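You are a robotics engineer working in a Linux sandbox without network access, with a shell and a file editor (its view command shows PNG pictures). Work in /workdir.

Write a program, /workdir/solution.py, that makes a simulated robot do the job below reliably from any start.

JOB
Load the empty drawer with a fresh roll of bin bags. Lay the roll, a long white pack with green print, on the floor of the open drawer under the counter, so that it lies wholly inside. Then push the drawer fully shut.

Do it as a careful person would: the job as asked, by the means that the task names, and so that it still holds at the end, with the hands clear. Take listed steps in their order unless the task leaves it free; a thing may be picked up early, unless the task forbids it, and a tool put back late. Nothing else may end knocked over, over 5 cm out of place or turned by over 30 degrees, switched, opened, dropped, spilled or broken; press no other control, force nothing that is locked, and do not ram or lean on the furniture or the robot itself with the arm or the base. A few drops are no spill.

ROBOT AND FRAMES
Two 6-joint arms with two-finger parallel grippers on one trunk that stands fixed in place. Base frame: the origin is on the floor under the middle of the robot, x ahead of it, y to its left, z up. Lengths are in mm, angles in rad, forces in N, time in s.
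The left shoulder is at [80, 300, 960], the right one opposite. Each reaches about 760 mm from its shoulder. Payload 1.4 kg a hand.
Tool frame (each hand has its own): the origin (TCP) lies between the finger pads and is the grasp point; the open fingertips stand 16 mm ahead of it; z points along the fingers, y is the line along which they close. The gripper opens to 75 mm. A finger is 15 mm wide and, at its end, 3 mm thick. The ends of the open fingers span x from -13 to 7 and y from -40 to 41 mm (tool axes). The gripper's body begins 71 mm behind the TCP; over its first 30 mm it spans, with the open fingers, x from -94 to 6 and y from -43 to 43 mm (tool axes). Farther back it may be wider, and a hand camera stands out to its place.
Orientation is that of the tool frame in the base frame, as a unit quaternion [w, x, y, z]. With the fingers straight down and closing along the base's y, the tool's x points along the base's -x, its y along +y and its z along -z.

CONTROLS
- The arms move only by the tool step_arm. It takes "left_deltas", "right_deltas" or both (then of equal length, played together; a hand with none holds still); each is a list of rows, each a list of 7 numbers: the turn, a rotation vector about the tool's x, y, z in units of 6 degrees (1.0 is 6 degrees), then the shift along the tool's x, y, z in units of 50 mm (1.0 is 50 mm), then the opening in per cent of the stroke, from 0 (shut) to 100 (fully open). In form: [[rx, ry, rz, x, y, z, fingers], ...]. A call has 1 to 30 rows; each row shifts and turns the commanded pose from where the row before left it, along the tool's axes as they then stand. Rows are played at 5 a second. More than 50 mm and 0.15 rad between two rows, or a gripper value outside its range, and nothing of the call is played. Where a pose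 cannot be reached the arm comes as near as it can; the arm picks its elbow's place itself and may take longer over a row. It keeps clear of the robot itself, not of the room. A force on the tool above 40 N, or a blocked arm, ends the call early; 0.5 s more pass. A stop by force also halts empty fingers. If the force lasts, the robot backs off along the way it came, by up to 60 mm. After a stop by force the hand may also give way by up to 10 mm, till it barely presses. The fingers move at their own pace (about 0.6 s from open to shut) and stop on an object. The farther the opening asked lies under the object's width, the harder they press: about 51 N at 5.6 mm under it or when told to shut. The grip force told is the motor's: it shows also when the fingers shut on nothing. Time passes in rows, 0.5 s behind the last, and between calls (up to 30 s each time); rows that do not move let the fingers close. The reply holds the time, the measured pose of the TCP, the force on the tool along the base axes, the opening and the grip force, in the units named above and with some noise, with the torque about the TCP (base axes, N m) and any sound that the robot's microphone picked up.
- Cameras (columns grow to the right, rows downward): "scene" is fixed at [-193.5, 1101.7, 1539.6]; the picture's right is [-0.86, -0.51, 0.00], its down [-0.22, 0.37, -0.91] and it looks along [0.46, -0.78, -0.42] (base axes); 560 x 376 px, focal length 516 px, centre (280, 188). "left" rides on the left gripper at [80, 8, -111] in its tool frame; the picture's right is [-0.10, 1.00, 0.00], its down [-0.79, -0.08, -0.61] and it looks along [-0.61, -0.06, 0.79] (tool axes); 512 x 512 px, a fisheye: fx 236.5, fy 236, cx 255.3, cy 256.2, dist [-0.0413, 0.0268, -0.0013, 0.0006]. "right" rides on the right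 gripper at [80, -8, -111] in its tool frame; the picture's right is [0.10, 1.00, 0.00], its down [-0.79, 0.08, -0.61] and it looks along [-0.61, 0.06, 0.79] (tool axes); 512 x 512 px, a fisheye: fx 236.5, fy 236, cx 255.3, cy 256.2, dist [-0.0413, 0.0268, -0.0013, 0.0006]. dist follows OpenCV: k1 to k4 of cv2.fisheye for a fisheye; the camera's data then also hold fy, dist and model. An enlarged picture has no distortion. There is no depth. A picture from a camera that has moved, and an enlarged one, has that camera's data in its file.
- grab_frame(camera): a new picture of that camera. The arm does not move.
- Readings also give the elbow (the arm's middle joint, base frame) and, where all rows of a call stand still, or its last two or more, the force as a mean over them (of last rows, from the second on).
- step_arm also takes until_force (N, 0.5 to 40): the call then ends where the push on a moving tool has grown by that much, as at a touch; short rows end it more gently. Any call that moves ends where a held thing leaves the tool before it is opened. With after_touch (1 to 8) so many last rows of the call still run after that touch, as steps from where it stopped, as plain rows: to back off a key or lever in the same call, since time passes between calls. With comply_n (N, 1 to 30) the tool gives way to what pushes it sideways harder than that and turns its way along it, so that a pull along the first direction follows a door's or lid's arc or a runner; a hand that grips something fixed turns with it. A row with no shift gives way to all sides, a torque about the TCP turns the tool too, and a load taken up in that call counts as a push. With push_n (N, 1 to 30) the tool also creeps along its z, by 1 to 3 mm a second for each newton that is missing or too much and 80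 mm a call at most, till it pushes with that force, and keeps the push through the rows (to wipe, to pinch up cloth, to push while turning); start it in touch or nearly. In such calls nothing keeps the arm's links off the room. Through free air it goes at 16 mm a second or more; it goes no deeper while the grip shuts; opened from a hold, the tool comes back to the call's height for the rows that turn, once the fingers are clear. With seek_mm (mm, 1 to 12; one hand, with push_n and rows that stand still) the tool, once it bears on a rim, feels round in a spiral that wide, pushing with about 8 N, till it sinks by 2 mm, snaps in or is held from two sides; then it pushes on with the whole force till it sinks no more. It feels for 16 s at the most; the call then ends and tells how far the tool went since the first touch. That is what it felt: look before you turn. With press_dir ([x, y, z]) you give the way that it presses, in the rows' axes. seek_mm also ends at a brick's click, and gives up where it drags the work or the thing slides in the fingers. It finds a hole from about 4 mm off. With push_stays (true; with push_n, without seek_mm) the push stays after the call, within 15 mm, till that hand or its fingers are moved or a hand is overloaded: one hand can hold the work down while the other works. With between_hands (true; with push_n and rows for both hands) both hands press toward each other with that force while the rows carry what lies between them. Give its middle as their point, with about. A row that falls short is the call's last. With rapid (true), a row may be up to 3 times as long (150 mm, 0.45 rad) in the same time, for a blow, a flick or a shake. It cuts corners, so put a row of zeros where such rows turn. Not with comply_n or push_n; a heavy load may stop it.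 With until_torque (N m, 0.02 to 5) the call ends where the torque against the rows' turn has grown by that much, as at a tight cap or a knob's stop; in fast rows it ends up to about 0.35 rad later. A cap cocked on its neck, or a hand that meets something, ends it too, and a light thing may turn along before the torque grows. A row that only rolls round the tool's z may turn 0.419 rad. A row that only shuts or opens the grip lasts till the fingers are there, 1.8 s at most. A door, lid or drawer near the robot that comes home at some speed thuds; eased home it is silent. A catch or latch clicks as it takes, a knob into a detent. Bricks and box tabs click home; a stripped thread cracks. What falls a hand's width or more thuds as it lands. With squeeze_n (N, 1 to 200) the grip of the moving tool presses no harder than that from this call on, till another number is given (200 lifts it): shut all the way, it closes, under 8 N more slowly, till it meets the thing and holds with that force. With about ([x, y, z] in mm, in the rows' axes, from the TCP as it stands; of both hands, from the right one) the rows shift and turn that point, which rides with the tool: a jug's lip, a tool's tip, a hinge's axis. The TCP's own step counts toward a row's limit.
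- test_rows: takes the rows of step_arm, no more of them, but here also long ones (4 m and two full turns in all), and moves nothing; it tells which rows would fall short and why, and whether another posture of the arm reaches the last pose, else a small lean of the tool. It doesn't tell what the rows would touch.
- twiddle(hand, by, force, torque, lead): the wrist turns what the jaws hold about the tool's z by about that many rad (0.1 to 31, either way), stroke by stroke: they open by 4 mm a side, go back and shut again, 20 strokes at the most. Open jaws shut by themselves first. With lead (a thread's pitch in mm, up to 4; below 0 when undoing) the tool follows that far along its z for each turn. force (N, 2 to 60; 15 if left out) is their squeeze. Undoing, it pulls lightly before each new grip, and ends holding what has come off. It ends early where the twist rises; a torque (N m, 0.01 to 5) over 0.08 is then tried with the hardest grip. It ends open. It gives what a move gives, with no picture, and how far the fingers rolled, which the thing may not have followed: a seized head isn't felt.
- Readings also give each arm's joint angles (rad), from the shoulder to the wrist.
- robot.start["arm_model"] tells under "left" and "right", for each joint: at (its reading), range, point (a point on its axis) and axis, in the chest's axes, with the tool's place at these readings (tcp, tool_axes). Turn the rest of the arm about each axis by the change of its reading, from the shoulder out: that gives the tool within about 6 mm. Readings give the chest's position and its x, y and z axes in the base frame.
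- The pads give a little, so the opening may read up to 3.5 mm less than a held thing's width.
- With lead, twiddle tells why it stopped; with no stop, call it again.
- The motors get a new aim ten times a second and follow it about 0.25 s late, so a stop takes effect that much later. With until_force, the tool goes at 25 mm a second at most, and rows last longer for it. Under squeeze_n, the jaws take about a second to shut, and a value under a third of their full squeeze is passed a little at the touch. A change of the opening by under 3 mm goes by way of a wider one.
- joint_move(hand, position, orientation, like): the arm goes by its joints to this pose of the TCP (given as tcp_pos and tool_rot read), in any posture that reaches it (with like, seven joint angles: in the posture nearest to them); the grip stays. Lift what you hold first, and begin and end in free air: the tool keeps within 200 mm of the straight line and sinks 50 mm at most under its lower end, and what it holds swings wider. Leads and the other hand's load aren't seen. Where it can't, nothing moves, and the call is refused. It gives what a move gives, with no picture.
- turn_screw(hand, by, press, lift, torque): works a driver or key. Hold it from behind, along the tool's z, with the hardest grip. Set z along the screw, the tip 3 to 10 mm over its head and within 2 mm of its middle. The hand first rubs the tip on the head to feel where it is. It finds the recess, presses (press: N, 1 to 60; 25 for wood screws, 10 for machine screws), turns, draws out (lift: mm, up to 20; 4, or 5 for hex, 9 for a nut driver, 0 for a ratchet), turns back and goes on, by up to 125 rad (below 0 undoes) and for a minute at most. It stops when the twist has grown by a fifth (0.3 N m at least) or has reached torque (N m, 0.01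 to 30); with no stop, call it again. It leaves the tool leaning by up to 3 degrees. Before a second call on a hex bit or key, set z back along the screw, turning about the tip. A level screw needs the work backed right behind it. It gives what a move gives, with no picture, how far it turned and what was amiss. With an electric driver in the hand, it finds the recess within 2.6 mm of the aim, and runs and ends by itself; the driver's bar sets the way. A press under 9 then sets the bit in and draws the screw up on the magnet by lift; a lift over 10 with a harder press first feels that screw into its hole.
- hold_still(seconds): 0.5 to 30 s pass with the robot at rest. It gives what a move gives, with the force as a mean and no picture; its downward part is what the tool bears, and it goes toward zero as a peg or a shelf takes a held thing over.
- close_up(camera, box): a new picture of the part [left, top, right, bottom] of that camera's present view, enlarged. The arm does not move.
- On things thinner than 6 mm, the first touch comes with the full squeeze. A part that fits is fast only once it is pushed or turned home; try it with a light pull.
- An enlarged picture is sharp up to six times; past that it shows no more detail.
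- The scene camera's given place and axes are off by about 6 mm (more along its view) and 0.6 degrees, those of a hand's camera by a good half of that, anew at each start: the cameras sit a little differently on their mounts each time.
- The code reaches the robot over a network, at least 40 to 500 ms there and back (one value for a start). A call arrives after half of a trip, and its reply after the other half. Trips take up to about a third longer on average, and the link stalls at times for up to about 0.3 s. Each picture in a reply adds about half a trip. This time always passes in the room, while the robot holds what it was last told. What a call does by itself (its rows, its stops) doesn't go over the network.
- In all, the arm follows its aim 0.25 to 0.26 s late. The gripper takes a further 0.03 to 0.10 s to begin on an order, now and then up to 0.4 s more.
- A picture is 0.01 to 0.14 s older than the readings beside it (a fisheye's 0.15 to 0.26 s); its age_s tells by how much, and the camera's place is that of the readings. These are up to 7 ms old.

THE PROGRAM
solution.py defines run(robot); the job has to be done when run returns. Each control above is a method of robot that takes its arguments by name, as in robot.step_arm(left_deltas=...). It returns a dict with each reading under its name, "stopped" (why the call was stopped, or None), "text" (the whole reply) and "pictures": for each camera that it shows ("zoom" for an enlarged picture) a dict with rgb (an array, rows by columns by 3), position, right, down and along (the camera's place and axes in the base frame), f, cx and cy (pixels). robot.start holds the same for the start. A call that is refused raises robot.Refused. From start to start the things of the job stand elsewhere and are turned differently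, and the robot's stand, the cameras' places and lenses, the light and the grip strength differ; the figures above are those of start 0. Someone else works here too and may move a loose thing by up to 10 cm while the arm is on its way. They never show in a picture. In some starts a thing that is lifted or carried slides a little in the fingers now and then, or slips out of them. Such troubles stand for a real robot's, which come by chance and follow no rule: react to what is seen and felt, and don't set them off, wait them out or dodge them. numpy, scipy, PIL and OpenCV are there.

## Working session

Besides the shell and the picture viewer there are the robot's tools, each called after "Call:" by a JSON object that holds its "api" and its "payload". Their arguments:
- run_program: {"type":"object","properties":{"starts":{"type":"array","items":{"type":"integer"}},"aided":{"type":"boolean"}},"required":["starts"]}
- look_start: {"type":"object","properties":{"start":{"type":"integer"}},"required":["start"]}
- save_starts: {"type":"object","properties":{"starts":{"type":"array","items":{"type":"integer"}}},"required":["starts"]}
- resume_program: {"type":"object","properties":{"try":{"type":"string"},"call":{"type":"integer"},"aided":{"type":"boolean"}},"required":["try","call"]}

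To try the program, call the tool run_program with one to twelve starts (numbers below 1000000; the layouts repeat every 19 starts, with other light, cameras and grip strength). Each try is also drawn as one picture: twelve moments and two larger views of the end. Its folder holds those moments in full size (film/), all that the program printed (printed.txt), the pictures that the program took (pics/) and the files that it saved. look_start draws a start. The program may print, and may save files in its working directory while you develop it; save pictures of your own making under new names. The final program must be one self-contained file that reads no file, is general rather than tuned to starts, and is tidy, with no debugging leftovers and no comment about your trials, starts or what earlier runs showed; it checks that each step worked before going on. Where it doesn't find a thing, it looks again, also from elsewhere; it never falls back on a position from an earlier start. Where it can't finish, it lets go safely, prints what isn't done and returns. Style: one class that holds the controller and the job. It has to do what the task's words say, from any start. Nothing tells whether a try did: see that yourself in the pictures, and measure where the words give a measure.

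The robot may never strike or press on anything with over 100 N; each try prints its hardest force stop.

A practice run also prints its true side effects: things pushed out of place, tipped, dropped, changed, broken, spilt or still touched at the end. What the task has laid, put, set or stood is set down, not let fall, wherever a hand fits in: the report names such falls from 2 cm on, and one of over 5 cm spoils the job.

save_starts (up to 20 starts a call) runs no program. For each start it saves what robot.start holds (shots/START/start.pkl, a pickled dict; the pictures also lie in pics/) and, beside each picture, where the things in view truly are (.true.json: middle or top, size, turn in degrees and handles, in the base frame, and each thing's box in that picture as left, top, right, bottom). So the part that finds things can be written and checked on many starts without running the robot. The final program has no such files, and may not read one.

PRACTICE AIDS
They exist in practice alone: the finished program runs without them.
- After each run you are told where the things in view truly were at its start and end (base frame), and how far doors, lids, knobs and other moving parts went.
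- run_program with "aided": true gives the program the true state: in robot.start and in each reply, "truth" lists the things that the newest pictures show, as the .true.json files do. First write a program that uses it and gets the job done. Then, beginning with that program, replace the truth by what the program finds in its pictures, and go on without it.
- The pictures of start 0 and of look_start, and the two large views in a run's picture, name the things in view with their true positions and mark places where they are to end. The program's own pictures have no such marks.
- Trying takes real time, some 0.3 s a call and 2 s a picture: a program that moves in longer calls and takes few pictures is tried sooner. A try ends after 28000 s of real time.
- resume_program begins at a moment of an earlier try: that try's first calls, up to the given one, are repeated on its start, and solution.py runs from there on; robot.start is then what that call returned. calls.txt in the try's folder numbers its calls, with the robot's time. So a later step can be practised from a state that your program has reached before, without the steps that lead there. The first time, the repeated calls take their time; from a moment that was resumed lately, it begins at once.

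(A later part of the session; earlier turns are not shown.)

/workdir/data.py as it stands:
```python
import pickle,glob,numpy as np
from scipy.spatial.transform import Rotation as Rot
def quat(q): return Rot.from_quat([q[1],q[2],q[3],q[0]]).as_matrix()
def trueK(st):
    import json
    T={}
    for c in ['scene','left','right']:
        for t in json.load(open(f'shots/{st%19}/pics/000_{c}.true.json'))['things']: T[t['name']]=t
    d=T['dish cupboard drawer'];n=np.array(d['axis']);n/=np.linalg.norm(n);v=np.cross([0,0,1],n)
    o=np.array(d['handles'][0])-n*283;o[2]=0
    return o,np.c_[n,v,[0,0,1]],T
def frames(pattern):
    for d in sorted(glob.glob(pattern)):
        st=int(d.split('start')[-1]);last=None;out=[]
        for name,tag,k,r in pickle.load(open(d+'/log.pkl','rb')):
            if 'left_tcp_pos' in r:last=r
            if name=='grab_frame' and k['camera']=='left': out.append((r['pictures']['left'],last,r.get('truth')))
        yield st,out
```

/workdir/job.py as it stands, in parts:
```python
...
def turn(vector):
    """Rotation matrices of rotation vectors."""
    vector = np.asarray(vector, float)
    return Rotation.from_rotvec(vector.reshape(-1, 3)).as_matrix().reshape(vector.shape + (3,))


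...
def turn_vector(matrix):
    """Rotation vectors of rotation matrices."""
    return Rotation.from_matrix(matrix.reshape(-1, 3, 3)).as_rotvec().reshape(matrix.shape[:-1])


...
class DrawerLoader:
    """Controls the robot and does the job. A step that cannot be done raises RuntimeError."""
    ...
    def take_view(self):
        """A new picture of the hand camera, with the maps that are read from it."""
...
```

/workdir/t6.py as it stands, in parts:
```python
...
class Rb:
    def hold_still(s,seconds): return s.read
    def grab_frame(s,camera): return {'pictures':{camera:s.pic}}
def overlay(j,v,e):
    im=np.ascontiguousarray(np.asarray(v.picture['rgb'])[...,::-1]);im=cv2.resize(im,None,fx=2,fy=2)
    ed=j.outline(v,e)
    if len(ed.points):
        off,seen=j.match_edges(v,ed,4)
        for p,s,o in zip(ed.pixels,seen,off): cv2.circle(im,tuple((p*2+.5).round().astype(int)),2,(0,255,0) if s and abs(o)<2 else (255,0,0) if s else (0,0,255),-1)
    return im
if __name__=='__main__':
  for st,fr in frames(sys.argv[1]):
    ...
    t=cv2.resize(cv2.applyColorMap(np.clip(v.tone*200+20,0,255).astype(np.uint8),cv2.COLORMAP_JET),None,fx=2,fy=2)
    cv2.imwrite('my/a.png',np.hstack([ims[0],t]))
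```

```bash
cd /workdir && cut -c1-230 runs/004_start0/printed.txt
```

```text
   #1 step n=7 t=2.0 K [305.7, 299.9, 986.8] F [-0.8, -0.7, -1.8] gap 74.9  
   #2 step n=10 t=4.6 K [387.6, 300.8, 1128.9] F [-1.9, 0.7, -3.1] gap 0.0  
search_furniture (1.5s) (True, 'xy 641 163 head 225.9 slide 287.6 twist [ 1.9  0.5 -1.1] shift [-0.1  0.1  0.9] | true 629 149 slide 280')
look (0.2s) #6 good True matched 203 xy 640 162 head 226.0 slide 288.2 twist [ 2.   0.7 -1.2] shift [-0.   0.1  1.6] | true 629 149 slide 280
find_roll (1.0s) [ -42.  -127.7  936. ] head 177.0 score 0.94 | true [ -43. -124.  937.] head 178.0 tilt 2
plan_laying (0.3s) (array([100., -30., 794.]), array([-0.11,  0.44, -0.89]), array([-0.99,  0.  ,  0.12]))
plan_grip (0.6s) [-1. 26. -7.  0.]
plan_way (0.0s) 1
   #7 step n=14 t=13.7 K [ -32.7 -160.  1013.2] F [-10.9, -0.3, -5.4] gap 74.9  
   #8 step n=2 t=14.8 K [ -33.6 -158.1 1003.5] F [-10.7, 0.5, -3.6] gap 74.9  
   #9 step n=2 t=15.8 K [ -32.7 -159.3  999.9] F [8.5, 0.4, 4.8] gap 74.9  
look (0.3s) #11 good True matched 105 xy 627 141 head 222.2 slide 286.0 twist [ 4.6 -0.4  1.8] shift [ 1.4  1.5 -1.7] | true 629 149 slide 280
find_roll (0.8s) [ -39.  -131.4  936. ] head 178.0 score 0.86 | true [ -43. -124.  937.] head 178.0 tilt 2
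   #12 step n=2 t=19.2 K [ -28.1 -163.7  997.3] F [-1.7, 0.5, -1.7] gap 74.9  
   #13 step n=2 t=20.2 K [ -29.  -164.4 1000.2] F [-2.1, 0.9, -3.0] gap 74.9  
   #14 step n=11 t=24.0 K [ -40.4 -131.7  950.4] F [-1.5, 0.1, 0.4] gap 74.9 {'until_force': 20} 
   #15 step n=5 t=25.5 K [ -40.4 -131.7  950.3] F [-2.6, 0.3, 1.0] gap 74.9  
   #16 step n=5 t=27.1 K [ -32.8 -148.5  976.8] F [6.6, -0.7, 1.5] gap 74.9  
look (0.2s) #18 good True matched 116 xy 629 145 head 222.9 slide 285.3 twist [ 4.  -1.3  1. ] shift [ 0.8  0.8 -3. ] | true 629 149 slide 280
find_roll (0.7s) [ -41.6 -125.2  936. ] head 176.0 score 0.87 | true [ -43. -124.  937.] head 178.0 tilt 2
plan_laying (0.3s) (array([ 99., -30., 794.]), array([-0.11,  0.44, -0.89]), array([-0.99, -0.  ,  0.12]))
plan_grip (0.6s) [-1. 26. -7.  0.]
plan_way (0.0s) 1
   #19 step n=4 t=31.1 K [ -30.1 -158.  1006.2] F [-0.8, -0.7, -2.7] gap 74.9  
   #20 step n=2 t=32.1 K [ -31.1 -158.3 1011.8] F [-1.2, -0.8, 0.1] gap 74.9  
   #21 step n=2 t=33.1 K [ -32.2 -157.8 1005.8] F [-0.2, 0.3, 1.6] gap 74.9  
look (0.2s) #23 good True matched 134 xy 630 149 head 224.0 slide 284.7 twist [ 3.5 -1.6 -0.3] shift [ 2.1  0.2 -4.1] | true 629 149 slide 280
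find_roll (0.7s) [ -40.2 -127.   936. ] head 177.0 score 0.89 | true [ -43. -124.  937.] head 178.0 tilt 2
   #24 step n=2 t=36.1 K [ -29.8 -157.4  995.1] F [-3.5, 0.2, -2.8] gap 74.9  
   #25 step n=2 t=37.2 K [ -31.6 -160.4  999.2] F [10.5, -0.7, 4.5] gap 74.9  
   #26 step n=10 t=40.9 K [ -40.7 -128.9  946.1] F [-4.5, 1.5, -0.3] gap 74.9 {'until_force': 20} 
   #27 step n=5 t=42.4 K [ -40.6 -128.8  946.1] F [-1.8, 1.2, -0.6] gap 74.9  
   #28 step n=5 t=44.0 K [ -35.3 -145.9  971.1] F [2.5, -1.0, -1.1] gap 74.9  
look (0.2s) #30 good True matched 114 xy 630 150 head 224.2 slide 284.6 twist [ 3.3 -1.6 -0.3] shift [ 2.  -0.1 -4.6] | true 629 149 slide 280
find_roll (0.8s) [ -40.3 -122.2  936. ] head 177.0 score 0.87 | true [ -43. -124.  937.] head 178.0 tilt 2
plan_laying (0.4s) (array([ 99., -30., 794.]), array([-0.11,  0.44, -0.89]), array([-0.99,  0.  ,  0.12]))
plan_grip (0.7s) [-1. 26. -7.  0.]
plan_way (0.0s) 1
   #31 step n=4 t=48.3 K [ -30.4 -155.2 1002.4] F [0.3, -0.7, -1.4] gap 74.9  
look (0.2s) #33 good True matched 140 xy 629 150 head 224.2 slide 284.4 twist [ 3.4 -1.6 -0.4] shift [ 1.9 -0.  -4.8] | true 629 149 slide 280
find_roll (1.0s) [ -39.3 -125.8  936. ] head 177.0 score 0.90 | true [ -43. -124.  937.] head 178.0 tilt 2
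   #34 step n=2 t=51.5 K [ -29.3 -156.1 1009.3] F [11.0, -1.2, 4.1] gap 74.9  
   #35 step n=2 t=52.5 K [ -26.9 -160.2 1000.5] F [3.9, 0.2, 0.2] gap 74.9  
   #36 step n=11 t=56.3 K [ -41.9 -127.   948.9] F [-3.7, 0.5, 1.3] gap 74.9 {'until_force': 20} 
   #37 step n=5 t=57.9 K [ -41.7 -126.9  948.9] F [-1.5, 1.4, 1.3] gap 74.9  
   #38 step n=5 t=59.5 K [ -32.8 -143.9  972.2] F [0.1, -1.0, -2.3] gap 74.9  
look (0.2s) #40 good True matched 121 xy 629 150 head 224.2 slide 284.4 twist [ 3.4 -1.6 -0.4] shift [ 1.7 -0.1 -5. ] | true 629 149 slide 280
find_roll (1.2s) [ -40.6 -121.7  936. ] head 177.0 score 0.87 | true [ -43. -124.  937.] head 178.0 tilt 2
plan_laying (0.3s) (array([ 99., -30., 794.]), array([-0.11,  0.44, -0.89]), array([-0.99,  0.  ,  0.12]))
plan_grip (0.6s) [-1. 26. -7.  0.]
plan_way (0.0s) 1
   #41 step n=3 t=63.7 K [ -32.1 -154.7 1003.8] F [4.9, -0.5, 0.4] gap 74.9  
look (0.1s) #43 good True matched 140 xy 629 150 head 224.3 slide 284.3 twist [ 3.4 -1.6 -0.5] shift [ 1.8  0.  -5.1] | true 629 149 slide 280
find_roll (0.8s) [ -39.4 -126.3  936. ] head 177.0 score 0.89 | true [ -43. -124.  937.] head 178.0 tilt 2
   #44 step n=2 t=66.8 K [ -29.1 -159.7 1005.7] F [9.4, -0.8, 3.4] gap 74.9  
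   #45 step n=2 t=67.8 K [ -29.4 -159.3 1005.3] F [3.4, -0.6, 1.9] gap 74.9  
   #46 step n=11 t=71.7 K [ -40.8 -125.1  946.8] F [-0.3, -0.1, 1.6] gap 74.9 {'until_force': 20} 
   #47 step n=5 t=73.3 K [ -40.8 -125.1  946.7] F [0.4, -0.5, 1.5] gap 74.9  
   #48 step n=5 t=74.9 K [ -32.4 -145.2  969.5] F [-3.5, -0.2, -2.8] gap 74.9  
look (0.1s) #50 good True matched 123 xy 629 150 head 224.3 slide 284.4 twist [ 3.4 -1.5 -0.5] shift [ 1.6 -0.1 -5.4] | true 629 149 slide 280
find_roll (0.8s) [ -40.6 -123.2  936. ] head 177.0 score 0.87 | true [ -43. -124.  937.] head 178.0 tilt 2
plan_laying (0.3s) (array([ 99., -30., 794.]), array([-0.11,  0.44, -0.89]), array([-0.99,  0.  ,  0.12]))
plan_grip (0.6s) [-1. 26. -7.  0.]
plan_way (0.0s) 1
   #51 step n=4 t=78.9 K [ -31.5 -155.6 1002.9] F [2.7, 0.8, -1.6] gap 74.9  
look (0.1s) #53 good True matched 139 xy 629 150 head 224.3 slide 284.3 twist [ 3.4 -1.5 -0.5] shift [ 1.5  0.1 -5.2] | true 629 149 slide 280
find_roll (0.7s) [ -39.5 -125.6  936. ] head 177.0 score 0.88 | true [ -43. -124.  937.] head 178.0 tilt 2
   #54 step n=2 t=81.9 K [ -29.9 -157.9 1006.8] F [10.5, -0.7, 4.4] gap 74.9  
   #55 step n=2 t=82.9 K [ -29.5 -158.  1005.3] F [5.5, -0.4, 3.2] gap 74.9  
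   #56 step n=11 t=86.8 K [ -40.6 -127.2  945.6] F [-5.5, 0.8, 0.3] gap 74.9 {'until_force': 20} 
look (0.2s) #58 good True matched 98 xy 628 149 head 224.1 slide 284.4 twist [ 3.4 -1.6 -0.3] shift [ 2.   0.8 -5.5] | true 629 149 slide 280
find_roll (0.9s) [ -40.  -121.6  936. ] head 177.0 score 0.79 | true [ -43. -124.  937.] head 178.0 tilt 2
   #59 step n=5 t=90.9 K [ -41.4 -128.   942.9] F [-5.0, 1.2, 0.2] gap 49.6  
plan_laying (0.3s) (array([ 97., -32., 801.]), array([-0.12,  0.45, -0.89]), array([-0.99, -0.  ,  0.13]))
   #60 step n=3 t=92.4 K [ -38.2 -132.   959.2] F [-7.6, 0.8, -5.8] gap 49.6  
   #61 step n=12 t=95.4 K [ 96.8 -33.2 972.8] F [-8.5, 3.7, -5.1] gap 49.6  
   #62 step n=11 t=98.3 K [ 94.1 -28.  832.2] F [-3.1, 1.9, -0.3] gap 49.6  
   #63 step n=9 t=100.8 K [ 94.6 -24.  801.7] F [2.9, -1.3, 3.2] gap 49.4 {'until_force': 12} 
   #64 step n=5 t=102.6 K [ 94.  -23.4 801.8] F [0.1, 0.6, 1.0] gap 74.3  
   #65 step n=5 t=104.2 K [100.4 -42.3 829.3] F [5.2, -2.8, -1.5] gap 74.3  
   #66 step n=9 t=106.6 K [103.1 -56.2 968.8] F [0.4, -0.8, -1.4] gap 74.3  
look (0.2s) #68 good True matched 86 xy 631 151 head 225.1 slide 284.3 twist [ 3.5 -0.2 -1.3] shift [ 0.   1.1 -9.5] | true 629 149 slide 280
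find_roll (0.8s) [ 95.4 -27.  794. ] head 0.0 score 0.66 | true [ 93. -23. 794.] head 0.0 tilt 2
plan_strokes (2.0s) [([-24.0, -163.0, 790.0], [-0.82, 0.0, -0.57], 0, 20.9)]
plan_way (2.2s) 3
   #69 step n=11 t=115.8 K [ 303.5 -122.7  914.4] F [2.9, -2.6, 2.0] gap 0.1  
   #70 step n=4 t=117.2 K [ 317.4 -127.2  871.4] F [-2.5, 6.1, 0.7] gap 0.1  
   #71 step n=11 t=120.0 K [ 291.4 -160.3  790.5] F [0.4, 0.3, 2.4] gap 0.1  
look (0.3s) #73 good True matched 57 xy 629 149 head 223.8 slide 282.1 twist [ 4.3 -0.4  0.1] shift [ -0.3  -0.1 -11.8] | true 629 149 slide 280
   #74 step n=30 t=135.2 K [  -6.2 -166.5  784.5] F [0.1, -1.6, 0.1] gap 0.1 {'until_force': 20} ['heard: click', "stopped in row 27 (left hand): the force on the tool changed by as much as was asked; the commanded pose now lies o
   #75 step n=6 t=137.1 K [  -6.6 -168.9  782.8] F [0.4, -2.4, -1.2] gap 0.1 {'until_force': 20} ["stopped in row 4 (left hand): the force on the tool changed by as much as was asked; the commanded pose now lies on the row's line,
   #76 step n=5 t=138.7 K [  34.3 -160.3  786.4] F [3.4, -1.4, -3.9] gap 0.1  
push (0.0s) (np.True_, 'xy 629 149 head 223.8 slide 17.2 twist [ 4.3 -0.4  0.1] shift [ -0.3  -0.1 -11.8] | true 628 149 slide -0')
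look (0.2s) #78 good False matched 11 xy 629 149 head 223.8 slide 17.2 twist [ 4.3 -0.4  0.1] shift [ -0.3  -0.1 -11.8] | true 628 149 slide -0
plan_strokes (1.3s) [([-21.0, -223.0, 787.0], [-0.94, 0.0, -0.34], 0, 24.3)]
plan_way (0.0s) 1
   #79 step n=16 t=145.2 K [  27.9 -217.4  792.4] F [-0.1, -2.4, 3.0] gap 0.1  
   #80 step n=2 t=146.2 K [  25.8 -223.8  788. ] F [-0.5, -1.1, 2.4] gap 0.1  
look (0.3s) #82 good False matched 8 xy 629 149 head 223.8 slide 17.2 twist [ 4.3 -0.4  0.1] shift [ -0.3  -0.1 -11.8] | true 628 149 slide -0
   #83 step n=8 t=150.4 K [  -0.2 -228.7  785.9] F [-0.3, -0.9, 0.6] gap 0.1 {'until_force': 20} ["stopped in row 5 (left hand): the force on the tool changed by as much as was asked; the commanded pose now lies on the row's line,
   #84 step n=6 t=152.3 K [  -0.1 -231.1  786.3] F [0.2, -1.4, 0.1] gap 0.1 {'until_force': 20} ["stopped in row 4 (left hand): the force on the tool changed by as much as was asked; the commanded pose now lies on the row's line, 
   #85 step n=5 t=153.8 K [  41.6 -221.4  782.4] F [0.3, 1.6, -0.6] gap 0.1  
push (0.0s) (np.True_, 'xy 629 149 head 223.8 slide 17.2 twist [ 4.3 -0.4  0.1] shift [ -0.3  -0.1 -11.8] | true 628 149 slide -0')
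look (0.2s) #87 good False matched 21 xy 629 149 head 223.8 slide 17.2 twist [ 4.3 -0.4  0.1] shift [ -0.3  -0.1 -11.8] | true 628 149 slide -0
plan_strokes (1.3s) [([-21.0, -223.0, 787.0], [-0.94, 0.0, -0.34], 0, 24.3)]
plan_way (0.0s) 1
   #88 step n=3 t=157.7 K [  28.5 -223.4  788.4] F [-0.7, -0.6, -1.2] gap 0.1  
   #89 step n=2 t=158.7 K [  25.5 -224.1  789.2] F [-1.2, 0.5, 0.7] gap 0.1  
   #90 step n=2 t=159.7 K [  25.  -220.6  789.5] F [1.3, -1.1, -0.3] gap 0.1  
look (0.3s) #92 good False matched 23 xy 629 149 head 223.8 slide 17.2 twist [ 4.3 -0.4  0.1] shift [ -0.3  -0.1 -11.8] | true 628 149 slide -0
   #93 step n=8 t=163.8 K [  -0.5 -222.3  787.7] F [-0.1, -0.8, -0.7] gap 0.1 {'until_force': 20} ["stopped in row 5 (left hand): the force on the tool changed by as much as was asked; the commanded pose now lies on the row's line
   #94 step n=6 t=165.6 K [  -0.3 -223.1  785.9] F [0.3, -2.7, 0.0] gap 0.1 {'until_force': 20} ["stopped in row 4 (left hand): the force on the tool changed by as much as was asked; the commanded pose now lies on the row's line, 
   #95 step n=5 t=167.2 K [  41.8 -223.   782.4] F [1.4, -0.3, -3.5] gap 0.1  
push (0.0s) (np.True_, 'xy 629 149 head 223.8 slide 17.2 twist [ 4.3 -0.4  0.1] shift [ -0.3  -0.1 -11.8] | true 628 149 slide -0')
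look (0.3s) #97 good True matched 36 xy 629 149 head 224.2 slide 17.4 twist [ 4.4 -2.4 -2.2] shift [  0.9   0.9 -13.5] | true 628 149 slide -0
plan_strokes (1.3s) [([-21.0, -223.0, 787.0], [-0.94, 0.0, -0.34], 0, 24.3)]
plan_way (0.0s) 1
   #98 step n=3 t=171.2 K [  28.2 -221.9  787.7] F [-0.5, 0.2, -1.1] gap 0.1  
   #99 step n=2 t=172.2 K [  25.5 -221.5  791.1] F [-1.7, -0.7, 1.9] gap 0.1  
   #100 step n=2 t=173.1 K [  24.9 -222.7  788.1] F [-1.5, -0.5, 3.1] gap 0.1  
look (0.3s) #102 good True matched 39 xy 629 149 head 224.2 slide 17.5 twist [ 4.4 -2.6 -2.3] shift [  0.8   0.9 -13.1] | true 628 149 slide -0
   #103 step n=8 t=177.6 K [  -2.4 -226.6  787.9] F [0.2, -0.9, -0.1] gap 0.1 {'until_force': 20} ["stopped in row 6 (left hand): the force on the tool changed by as much as was asked; the commanded pose now lies on the row's line
   #104 step n=6 t=179.7 K [  -2.1 -229.4  788.3] F [-0.8, -3.5, 1.8] gap 0.1 {'until_force': 20} ["stopped in row 4 (left hand): the force on the tool changed by as much as was asked; the commanded pose now lies on the row's line
   #105 step n=5 t=181.3 K [  38.5 -221.   781.9] F [1.3, 0.5, -2.2] gap 0.1  
push (0.0s) (np.True_, 'xy 629 149 head 224.2 slide 17.5 twist [ 4.4 -2.6 -2.3] shift [  0.8   0.9 -13.1] | true 628 149 slide -0')
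look (0.2s) #107 good True matched 35 xy 629 149 head 224.2 slide 17.5 twist [ 5.2 -3.  -2.2] shift [  1.2   1.3 -12.7] | true 628 149 slide -0
plan_strokes (1.3s) [([-21.0, -223.0, 787.0], [-0.94, 0.0, -0.34], 0, 24.3)]
plan_way (0.0s) 1
   #108 step n=3 t=185.1 K [  29.8 -223.1  788.6] F [-0.7, -0.8, 0.0] gap 0.1  
   #109 step n=2 t=186.1 K [  25.3 -221.8  792. ] F [-2.1, -0.3, 2.6] gap 0.1  
   #110 step n=2 t=187.1 K [  25.6 -223.2  786.9] F [-1.6, -0.5, 2.7] gap 0.1  
look (0.2s) #112 good True matched 40 xy 629 149 head 224.2 slide 17.4 twist [ 5.3 -3.3 -2.2] shift [  1.4   1.4 -11.6] | true 628 149 slide -0
   #113 step n=8 t=191.4 K [  -3.2 -225.8  786.4] F [-0.4, -1.0, 0.0] gap 0.1 {'until_force': 20} ["stopped in row 6 (left hand): the force on the tool changed by as much as was asked; the commanded pose now lies on the row's line
   #114 step n=6 t=193.2 K [  -3.  -228.2  786. ] F [-1.5, -1.7, -0.2] gap 0.1 {'until_force': 20} ["stopped in row 4 (left hand): the force on the tool changed by as much as was asked; the commanded pose now lies on the row's lin
   #115 step n=5 t=194.8 K [  39.2 -223.2  782.6] F [2.3, 0.3, -5.9] gap 0.1  
push (0.0s) (np.True_, 'xy 629 149 head 224.2 slide 17.4 twist [ 5.3 -3.3 -2.2] shift [  1.4   1.4 -11.6] | true 628 149 slide -0')
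look (0.4s) #117 good True matched 44 xy 629 149 head 224.3 slide -1.5 twist [ 5.2 -4.7 -1.1] shift [  1.4   0.8 -11. ] | true 628 149 slide -0
The roll lies in the drawer, and the drawer is shut.
plan_way (4.0s) 3
   #118 step n=13 t=203.6 K [ 105.4 -114.2  752.4] F [2.5, -1.3, -5.6] gap 0.1  
   #119 step n=21 t=208.3 K [  74.2 -134.6  918.5] F [0.1, 0.0, -2.5] gap 0.1  
   #120 step n=12 t=211.3 K [  66.5 -275.2 1119.3] F [0.1, 0.3, -4.6] gap 0.1  
```

View /workdir/runs/004_start0/film.png

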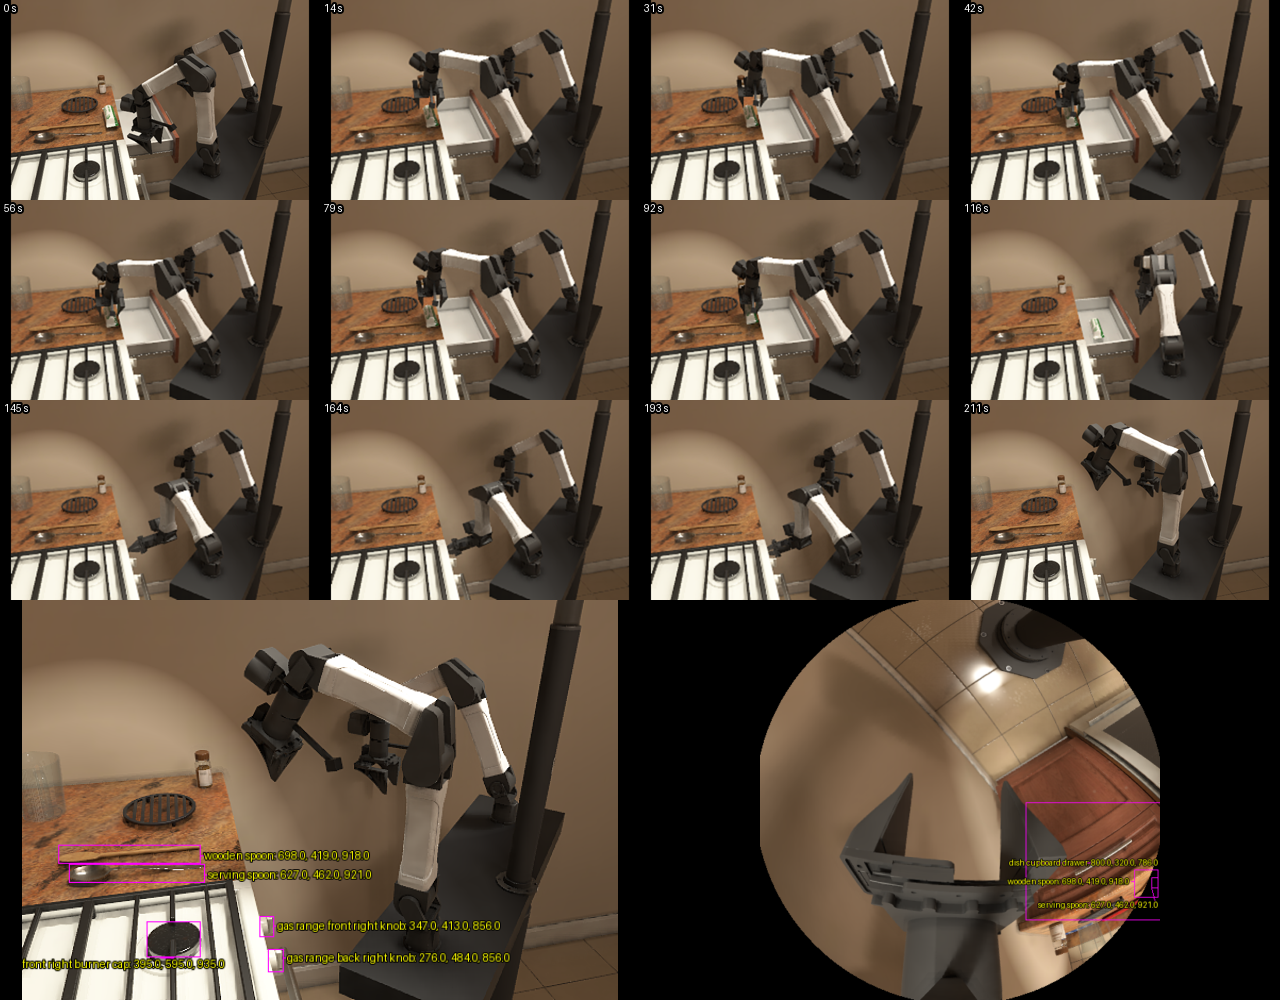

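```bash
cd /workdir && cat > t8.py <<'E'
from job import *
from data import *
import sys
np.set_printoptions(suppress=True,precision=1,linewidth=200)
d=sys.argv[1];st=int(d.split('start')[-1]);s=pickle.load(open(f'shots/{st%19}/start.pkl','rb'))
L=pickle.load(open(d+'/log.pkl','rb'))
p=np.array(s['left_tcp_pos']);R=quat(s['left_tool_rot'])
for i,(name,tag,k,r) in enumerate(L):
    mv=np.zeros(3)
    if name=='step_arm':
        p0=p
        for row in np.array(k['left_deltas']):
            p=p+R@row[3:6]*50;R=R@turn(np.radians(row[:3]*6))
        mv=p-p0
    if 'left_tcp_pos' in r and int(sys.argv[2])<=i+1<=int(sys.argv[3]):
        print(i+1,name[:5],'move',mv,'got-cmd',r['left_tcp_pos']-p,np.degrees(turn_vector(quat(r['left_tool_rot'])@R.T)),'got',np.array(r['left_tcp_pos']),'F',r['left_contact_force'],'STOP' if r['stopped'] else '')
E
python3 t8.py runs/004_start0 1 82; python3 - <<'E'
import pickle
L=pickle.load(open('/workdir/runs/004_start0/log.pkl','rb'))
print(L[73][3]['text']);print({k:v for k,v in L[73][3].items() if k not in('text','truth')})
E
```

```text
1 step_ move [  0.    0.  104.8] got-cmd [-0.8 -0.1 -3.2] [0.  0.9 0.1] got [305.7 299.9 986.8] F [-0.8, -0.7, -1.8] 
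2 step_ move [ 82.   -0.1 144.5] got-cmd [-0.9  0.9 -5.6] [ 0.3  1.2 -0. ] got [ 387.6  300.8 1128.9] F [-1.9, 0.7, -3.1] 
3 hold_ move [0. 0. 0.] got-cmd [-0.5  1.2 -5.1] [ 0.3  1.  -0. ] got [ 388.   301.1 1129.4] F [-0.2, -0.1, -2.1] 
5 hold_ move [0. 0. 0.] got-cmd [-0.4  1.2 -4.8] [ 0.3  1.  -0. ] got [ 388.1  301.1 1129.7] F [-0.3, -0.3, -1.3] 
7 step_ move [ 161.4   -5.1 -125.4] got-cmd [-2.2  2.2  2.5] [0.1 0.1 0.5] got [ 547.7  297.  1011.6] F [-10.9, -0.3, -5.4] 
8 step_ move [ -0.5  -0.5 -10.3] got-cmd [0.3 2.  3. ] [ 0.1 -0.2  0.6] got [ 549.7  296.3 1001.9] F [-10.7, 0.5, -3.6] 
9 step_ move [-2.5  0.2 -0.6] got-cmd [ 1.3  1.8 -0. ] [0.1 0.1 0.7] got [548.2 296.4 998.3] F [8.5, 0.4, 4.8] 
10 hold_ move [0. 0. 0.] got-cmd [ 1.2  1.6 -0.7] [0.1 0.2 0.7] got [548.1 296.2 997.6] F [3.5, 0.0, 2.8] 
12 step_ move [-10.6 -14.9   7. ] got-cmd [ 0.4  0.3 -6.3] [-0.2  0.9  0. ] got [536.7 280.  999. ] F [-1.7, 0.5, -1.7] 
13 step_ move [0.9 1.2 5.6] got-cmd [-0.3  0.2 -9. ] [-0.4  1.3 -0.4] got [ 536.9  281.1 1001.9] F [-2.1, 0.9, -3.0] 
14 step_ move [ 31.1 -17.1 -63.7] got-cmd [-1.   0.7  4.9] [-0.3 -0.1 -0.2] got [567.3 264.5 952.1] F [-1.5, 0.1, 0.4] 
15 step_ move [0. 0. 0.] got-cmd [-1.   0.7  4.8] [-0.3  0.1 -0.2] got [567.3 264.5 952. ] F [-2.6, 0.3, 1.0] 
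16 step_ move [-18.2  10.3  39.8] got-cmd [ 0.3 -2.2 -8.5] [0.  1.2 0.2] got [550.4 271.9 978.5] F [6.6, -0.7, 1.5] 
17 hold_ move [0. 0. 0.] got-cmd [ 0.3 -2.3 -8.7] [0.  1.2 0.2] got [550.4 271.8 978.3] F [2.8, -1.1, -0.9] 
19 step_ move [-6.9  8.4 27.5] got-cmd [-0.2 -2.6 -5.3] [-0.   0.6 -0.4] got [ 543.   279.9 1009.2] F [-0.8, -0.7, -2.7] 
20 step_ move [ 1.1  0.3 -3.3] got-cmd [-0.8 -1.9  3.6] [-0.2 -0.5 -0.4] got [ 543.5  280.8 1014.8] F [-1.2, -0.8, 0.1] 
21 step_ move [ 0.5 -0.6 -8.9] got-cmd [-0.2 -0.9  6.5] [-0.2 -0.7 -0.5] got [ 544.6  281.2 1008.8] F [-0.2, 0.3, 1.6] 
22 hold_ move [0. 0. 0.] got-cmd [-0.3 -1.   6.4] [-0.2 -0.7 -0.5] got [ 544.5  281.1 1008.7] F [-1.5, -0.2, 0.7] 
24 step_ move [-6.2  3.4 -1.6] got-cmd [ 0.9 -2.8 -1.5] [-0.1  0.5 -0. ] got [539.4 282.8 999.2] F [-3.5, 0.2, -2.8] 
25 step_ move [-1.2  1.8  7.8] got-cmd [ 1.3 -1.1 -5.2] [0.2 0.8 0.2] got [ 538.6  286.2 1003.3] F [10.5, -0.7, 4.5] 
26 step_ move [ 30.2 -18.4 -62.7] got-cmd [-0.5  0.9  4.4] [-0.  -0.1 -0.1] got [567.  269.9 950.2] F [-4.5, 1.5, -0.3] 
27 step_ move [0. 0. 0.] got-cmd [-0.5  0.8  4.4] [-0.  -0.1 -0.1] got [567.  269.8 950.2] F [-1.8, 1.2, -0.6] 
28 step_ move [-18.3  10.   39.9] got-cmd [  2.1  -0.6 -10.5] [0.2 1.1 0.4] got [551.3 278.4 975.2] F [2.5, -1.0, -1.1] 
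29 hold_ move [0. 0. 0.] got-cmd [  2.1  -0.6 -10.4] [0.2 1.1 0.4] got [551.3 278.4 975.3] F [1.5, -0.2, -0.9] 
31 step_ move [-10.3   3.6  32. ] got-cmd [  2.4  -0.4 -10.7] [0.3 1.2 0.4] got [ 541.3  282.2 1007. ] F [0.3, -0.7, -1.4] 
32 hold_ move [0. 0. 0.] got-cmd [  2.4  -0.4 -10.6] [0.3 1.2 0.4] got [ 541.3  282.2 1007.1] F [0.7, -0.1, -1.7] 
34 step_ move [-2.9  1.5  0.5] got-cmd [ 3.7 -2.  -4.1] [0.1 0.5 0.4] got [ 539.7  282.1 1014.1] F [11.0, -1.2, 4.1] 
35 step_ move [-1.2  1.6 -6.5] got-cmd [ 0.4 -2.3 -6.5] [0.1 0.7 0.3] got [ 535.2  283.4 1005.3] F [3.9, 0.2, 0.2] 
36 step_ move [ 33.6 -16.3 -64.1] got-cmd [0.7 0.6 6. ] [-0.2 -0.5 -0.1] got [569.1 270.  953.7] F [-3.7, 0.5, 1.3] 
37 step_ move [0. 0. 0.] got-cmd [0.6 0.4 6. ] [-0.2 -0.5 -0.1] got [569.  269.8 953.7] F [-1.5, 1.4, 1.3] 
38 step_ move [-18.3   9.9  39.9] got-cmd [  0.7  -3.5 -10.6] [0.1 1.2 0.1] got [550.8 275.8 977. ] F [0.1, -1.0, -2.3] 
39 hold_ move [0. 0. 0.] got-cmd [ 0.8 -3.4 -9.9] [0.1 1.  0.2] got [550.9 275.9 977.7] F [1.6, -1.1, -0.7] 
41 step_ move [-9.3  5.9 30. ] got-cmd [ 1.8 -2.1 -8.8] [0.3 1.  0.2] got [ 542.7  283.1 1008.8] F [4.9, -0.5, 0.4] 
42 hold_ move [0. 0. 0.] got-cmd [ 1.9 -2.  -8.9] [0.3 1.  0.2] got [ 542.8  283.2 1008.7] F [0.7, 0.1, -1.1] 
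44 step_ move [-5.   0.9 -0.8] got-cmd [ 1.  -1.5 -6.1] [0.3 0.9 0.4] got [ 536.8  284.6 1010.8] F [9.4, -0.8, 3.4] 
45 step_ move [ 1.  -0.6 -2.7] got-cmd [ 0.5 -1.  -3.7] [0.4 0.8 0.3] got [ 537.3  284.5 1010.4] F [3.4, -0.6, 1.9] 
46 step_ move [ 31.1 -17.3 -68.7] got-cmd [ 1.4 -0.3  6.5] [ 0.1 -0.5 -0.3] got [569.3 267.9 951.9] F [-0.3, -0.1, 1.6] 
47 step_ move [0. 0. 0.] got-cmd [ 1.4 -0.3  6.4] [ 0.1 -0.5 -0.3] got [569.3 267.9 951.8] F [0.4, -0.5, 1.5] 
48 step_ move [-18.3  10.1  39.8] got-cmd [ -0.2  -1.8 -10.6] [0.3 1.2 0.2] got [549.3 276.5 974.6] F [-3.5, -0.2, -2.8] 
49 hold_ move [0. 0. 0.] got-cmd [ -0.2  -1.7 -10.5] [0.3 1.2 0.2] got [549.3 276.6 974.7] F [-0.1, -1.2, -2.1] 
51 step_ move [-9.1  6.5 33.4] got-cmd [  1.1  -1.3 -10.3] [-0.   1.1  0.2] got [ 541.5  283.6 1008.3] F [2.7, 0.8, -1.6] 
52 hold_ move [0. 0. 0.] got-cmd [ 0.6 -1.  -9.7] [-0.   1.1  0.2] got [ 541.   283.9 1008.9] F [-0.1, -1.0, -1.9] 
54 step_ move [-2.6 -0.3 -0.8] got-cmd [ 0.9 -0.8 -5.8] [-0.2  0.8  0.1] got [ 538.8  283.8 1012. ] F [10.5, -0.7, 4.4] 
55 step_ move [-0.3 -0.2 -3.9] got-cmd [ 0.9 -0.8 -3.5] [-0.2  0.6 -0.1] got [ 538.4  283.6 1010.5] F [5.5, -0.4, 3.2] 
56 step_ move [ 30.5 -16.  -69. ] got-cmd [-0.2  0.9  5.8] [-0.2 -0.7 -0.2] got [567.8 269.3 950.8] F [-5.5, 0.8, 0.3] 
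57 hold_ move [0. 0. 0.] got-cmd [-0.2  0.9  5. ] [-0.3 -0.5 -0.2] got [567.8 269.3 950. ] F [-3.5, 0.3, -0.6] 
59 step_ move [0. 0. 0.] got-cmd [-0.8  0.7  3.4] [-0.2 -0.3 -0.1] got [567.2 269.1 948.4] F [-5.0, 1.2, 0.2] 
60 step_ move [ 0.2 -0.1 30. ] got-cmd [ -6.    1.5 -10.3] [ 0.2  1.9 -0.1] got [562.2 269.8 964.7] F [-7.6, 0.8, -5.8] 
61 step_ move [ -27.8 -165.5   13.2] got-cmd [-6.5  2.1 -9.9] [ 0.8  2.  -0.3] got [533.8 104.9 978.3] F [-8.5, 3.7, -5.1] 
62 step_ move [   5.9   -2.7 -146.8] got-cmd [-6.9  3.  -3.7] [ 1.   1.7 -0.2] got [539.4 103.1 837.7] F [-3.1, 1.9, -0.3] 
63 step_ move [ -3.7   0.5 -39.4] got-cmd [-0.7 -0.7  5.2] [ 0.1  0.1 -0.3] got [541.8  99.9 807.2] F [2.9, -1.3, 3.2] 
64 step_ move [0. 0. 0.] got-cmd [ 0.1 -0.8  5.3] [ 0.  -0.  -0.2] got [542.6  99.8 807.3] F [0.1, 0.6, 1.0] 
65 step_ move [-19.2  11.4  39.1] got-cmd [ 1.5 -3.1 -6.3] [ 0.1  0.2 -0. ] got [524.9 108.9 834.8] F [5.2, -2.8, -1.5] 
66 step_ move [ -8.8   6.4 141.4] got-cmd [-1.3 -1.2 -8.2] [0.2 0.8 0.3] got [513.3 117.1 974.3] F [0.4, -0.8, -1.4] 
67 hold_ move [0. 0. 0.] got-cmd [-1.3 -1.3 -8. ] [0.2 0.8 0.3] got [513.3 117.  974.5] F [0.1, 0.4, -1.6] 
69 step_ move [-186.7  -95.3  -63.2] got-cmd [ 2.  -1.4  4.6] [-0.9 -0.1  0. ] got [329.9  21.7 923.9] F [2.9, -2.6, 2.0] 
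70 step_ move [-11.   -8.7 -42.2] got-cmd [0.  0.6 3.8] [-0.2  0.2  0.1] got [316.9  15.  880.9] F [-2.5, 6.1, 0.7] 
71 step_ move [ -5.7  44.4 -80.9] got-cmd [ 0.6 -2.   3.8] [-0.7  0.3  0.3] got [311.8  56.8 800. ] F [0.4, 0.3, 2.4] 
72 hold_ move [0. 0. 0.] got-cmd [ 0.3 -1.5  3.3] [-0.7  0.3  0.3] got [311.5  57.3 799.5] F [1.5, 0.2, 2.2] 
74 step_ move [245.  245.1   7.1] got-cmd [-37.8 -30.4  -7. ] [ 1.4  4.2 -0.9] got [518.4 273.5 796.3] F [0.1, -1.6, 0.1] STOP
75 step_ move [36.  30.9  7.9] got-cmd [-75.2 -59.2 -16.6] [ 4.3  9.4 -2.1] got [517.  275.5 794.6] F [0.4, -2.4, -1.2] STOP
76 step_ move [-27.9 -36.2   5.7] got-cmd [-70.8 -57.5 -18.7] [ 4.2  9.7 -2.8] got [493.5 241.  798.2] F [3.4, -1.4, -3.9] 
77 hold_ move [0. 0. 0.] got-cmd [-72.2 -57.2 -18.2] [ 4.2  9.4 -2.4] got [492.1 241.3 798.7] F [2.5, -2.5, -3.1] 
79 step_ move [-36.9  48.7  -9.7] got-cmd [-68.9 -60.5  -3. ] [ 3.5  8.3 -2.9] got [458.5 286.6 804.2] F [-0.1, -2.4, 3.0] 
80 step_ move [-1.4  4.8 -6. ] got-cmd [-70.4 -59.3  -1.4] [ 3.6  8.  -2.8] got [455.6 292.7 799.8] F [-0.5, -1.1, 2.4] 
81 hold_ move [0. 0. 0.] got-cmd [-70.4 -59.3  -1.4] [ 3.6  8.  -2.8] got [455.6 292.7 799.8] F [-0.4, -0.9, 2.0] 
time: 135.2
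left_tcp_pos: [518.4, 273.5, 796.3]
left_tool_rot: [0.055, 0.567, 0.669, 0.478]
left_contact_force: [0.1, -1.6, 0.1]
left_wrist_torque: [0.0, 0.07, 0.02]
left_finger_gap: 0.1
left_finger_force: 36.4
left_joint angles: [0.403, 0.853, 0.0, 1.915, -0.192, 2.452, -1.278]
left_elbow: [258.9, 212.2, 1133.8]
right_tcp_pos: [397.3, -298.2, 884.1]
right_tool_rot: [0.001, -0.003, 1.0, 0.003]
right_contact_force: [0.0, -0.5, -0.1]
right_wrist_torque: [0.01, 0.03, 0.01]
right_finger_gap: 75.1
right_finger_force: 0.1
right_joint angles: [0.003, 0.466, 0.0, 1.63, 1.042, 1.566, -0.003]
right_elbow: [197.9, -296.8, 1193.6]
left joints allow a turn about the tool's z of: [0.698, -3.491]
chest position: [-0.0, 0.2, 960.0]
chest axes: [[1.0, 0.0, 0.0], [0.0, 1.0, 0.0], [0.0, 0.0, 1.0]]
heard: click
stopped in row 27 (left hand): the force on the tool changed by as much as was asked; the commanded pose now lies on the row's line, as far along as the tool got
{'stopped': "stopped in row 27 (left hand): the force on the tool changed by as much as was asked; the commanded pose now lies on the row's line, as far along as the tool got", 'time': 135.2, 'left_tcp_pos': [518.4, 273.5, 796.3], 'left_tool_rot': [0.055, 0.567, 0.669, 0.478], 'left_contact_force': [0.1, -1.6, 0.1], 'left_wrist_torque': [0.0, 0.07, 0.02], 'left_finger_gap': 0.1, 'left_finger_force': 36.4, 'left_joint angles': [0.403, 0.853, 0.0, 1.915, -0.192, 2.452, -1.278], 'left_elbow': [258.9, 212.2, 1133.8], 'right_tcp_pos': [397.3, -298.2, 884.1], 'right_tool_rot': [0.001, -0.003, 1.0, 0.003], 'right_contact_force': [0.0, -0.5, -0.1], 'right_wrist_torque': [0.01, 0.03, 0.01], 'right_finger_gap': 75.1, 'right_finger_force': 0.1, 'right_joint angles': [0.003, 0.466, 0.0, 1.63, 1.042, 1.566, -0.003], 'right_elbow': [197.9, -296.8, 1193.6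], "left joints allow a turn about the tool's z of": [0.698, -3.491], 'chest position': [-0.0, 0.2, 960.0], 'chest axes': [[1.0, 0.0, 0.0], [0.0, 1.0, 0.0], [0.0, 0.0, 1.0]], 'heard': 'click', 'stopped in row 27 (left hand)': "the force on the tool changed by as much as was asked; the commanded pose now lies on the row's line, as far along as the tool got", 'pictures': {}}
```

```bash
cd /workdir && cat > t9.py <<'E'
from t6 import *
def replay(d):
    st=int(d.split('start')[-1]);r=Rb();r.start=pickle.load(open(f'shots/{st%19}/start.pkl','rb'));j=DrawerLoader(r)
    L=pickle.load(open(d+'/log.pkl','rb'))
    for i,(name,tag,k,rep) in enumerate(L):
        if 'left_tcp_pos' in rep: r.read=rep
        if name=='grab_frame' and k['camera']=='left':
            r.pic=rep['pictures']['left'];v=j.take_view()
            nxt=L[min(i+1,len(L)-1)][1];j.estimate=nxt['est'];j.doubt=nxt['doubt']
            yield i+1,j,v,tag,rep
if __name__=='__main__':
    want=list(map(int,sys.argv[2:]));ims=[]
    for i,j,v,tag,rep in replay(sys.argv[1]):
        if i in want:
            im=overlay(j,v,j.estimate);cv2.putText(im,str(i),(5,35),0,1.2,(0,255,255),2);ims.append(cv2.resize(im,(680,680),interpolation=cv2.INTER_AREA))
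    while len(ims)%3: ims.append(ims[0]*0)
    cv2.imwrite('my/a.png',np.vstack([np.hstack(ims[i:i+3]) for i in range(0,len(ims),3)]))
E
python3 t9.py runs/004_start0 11 58 68 73 78 82
```

```text
(no output)
```

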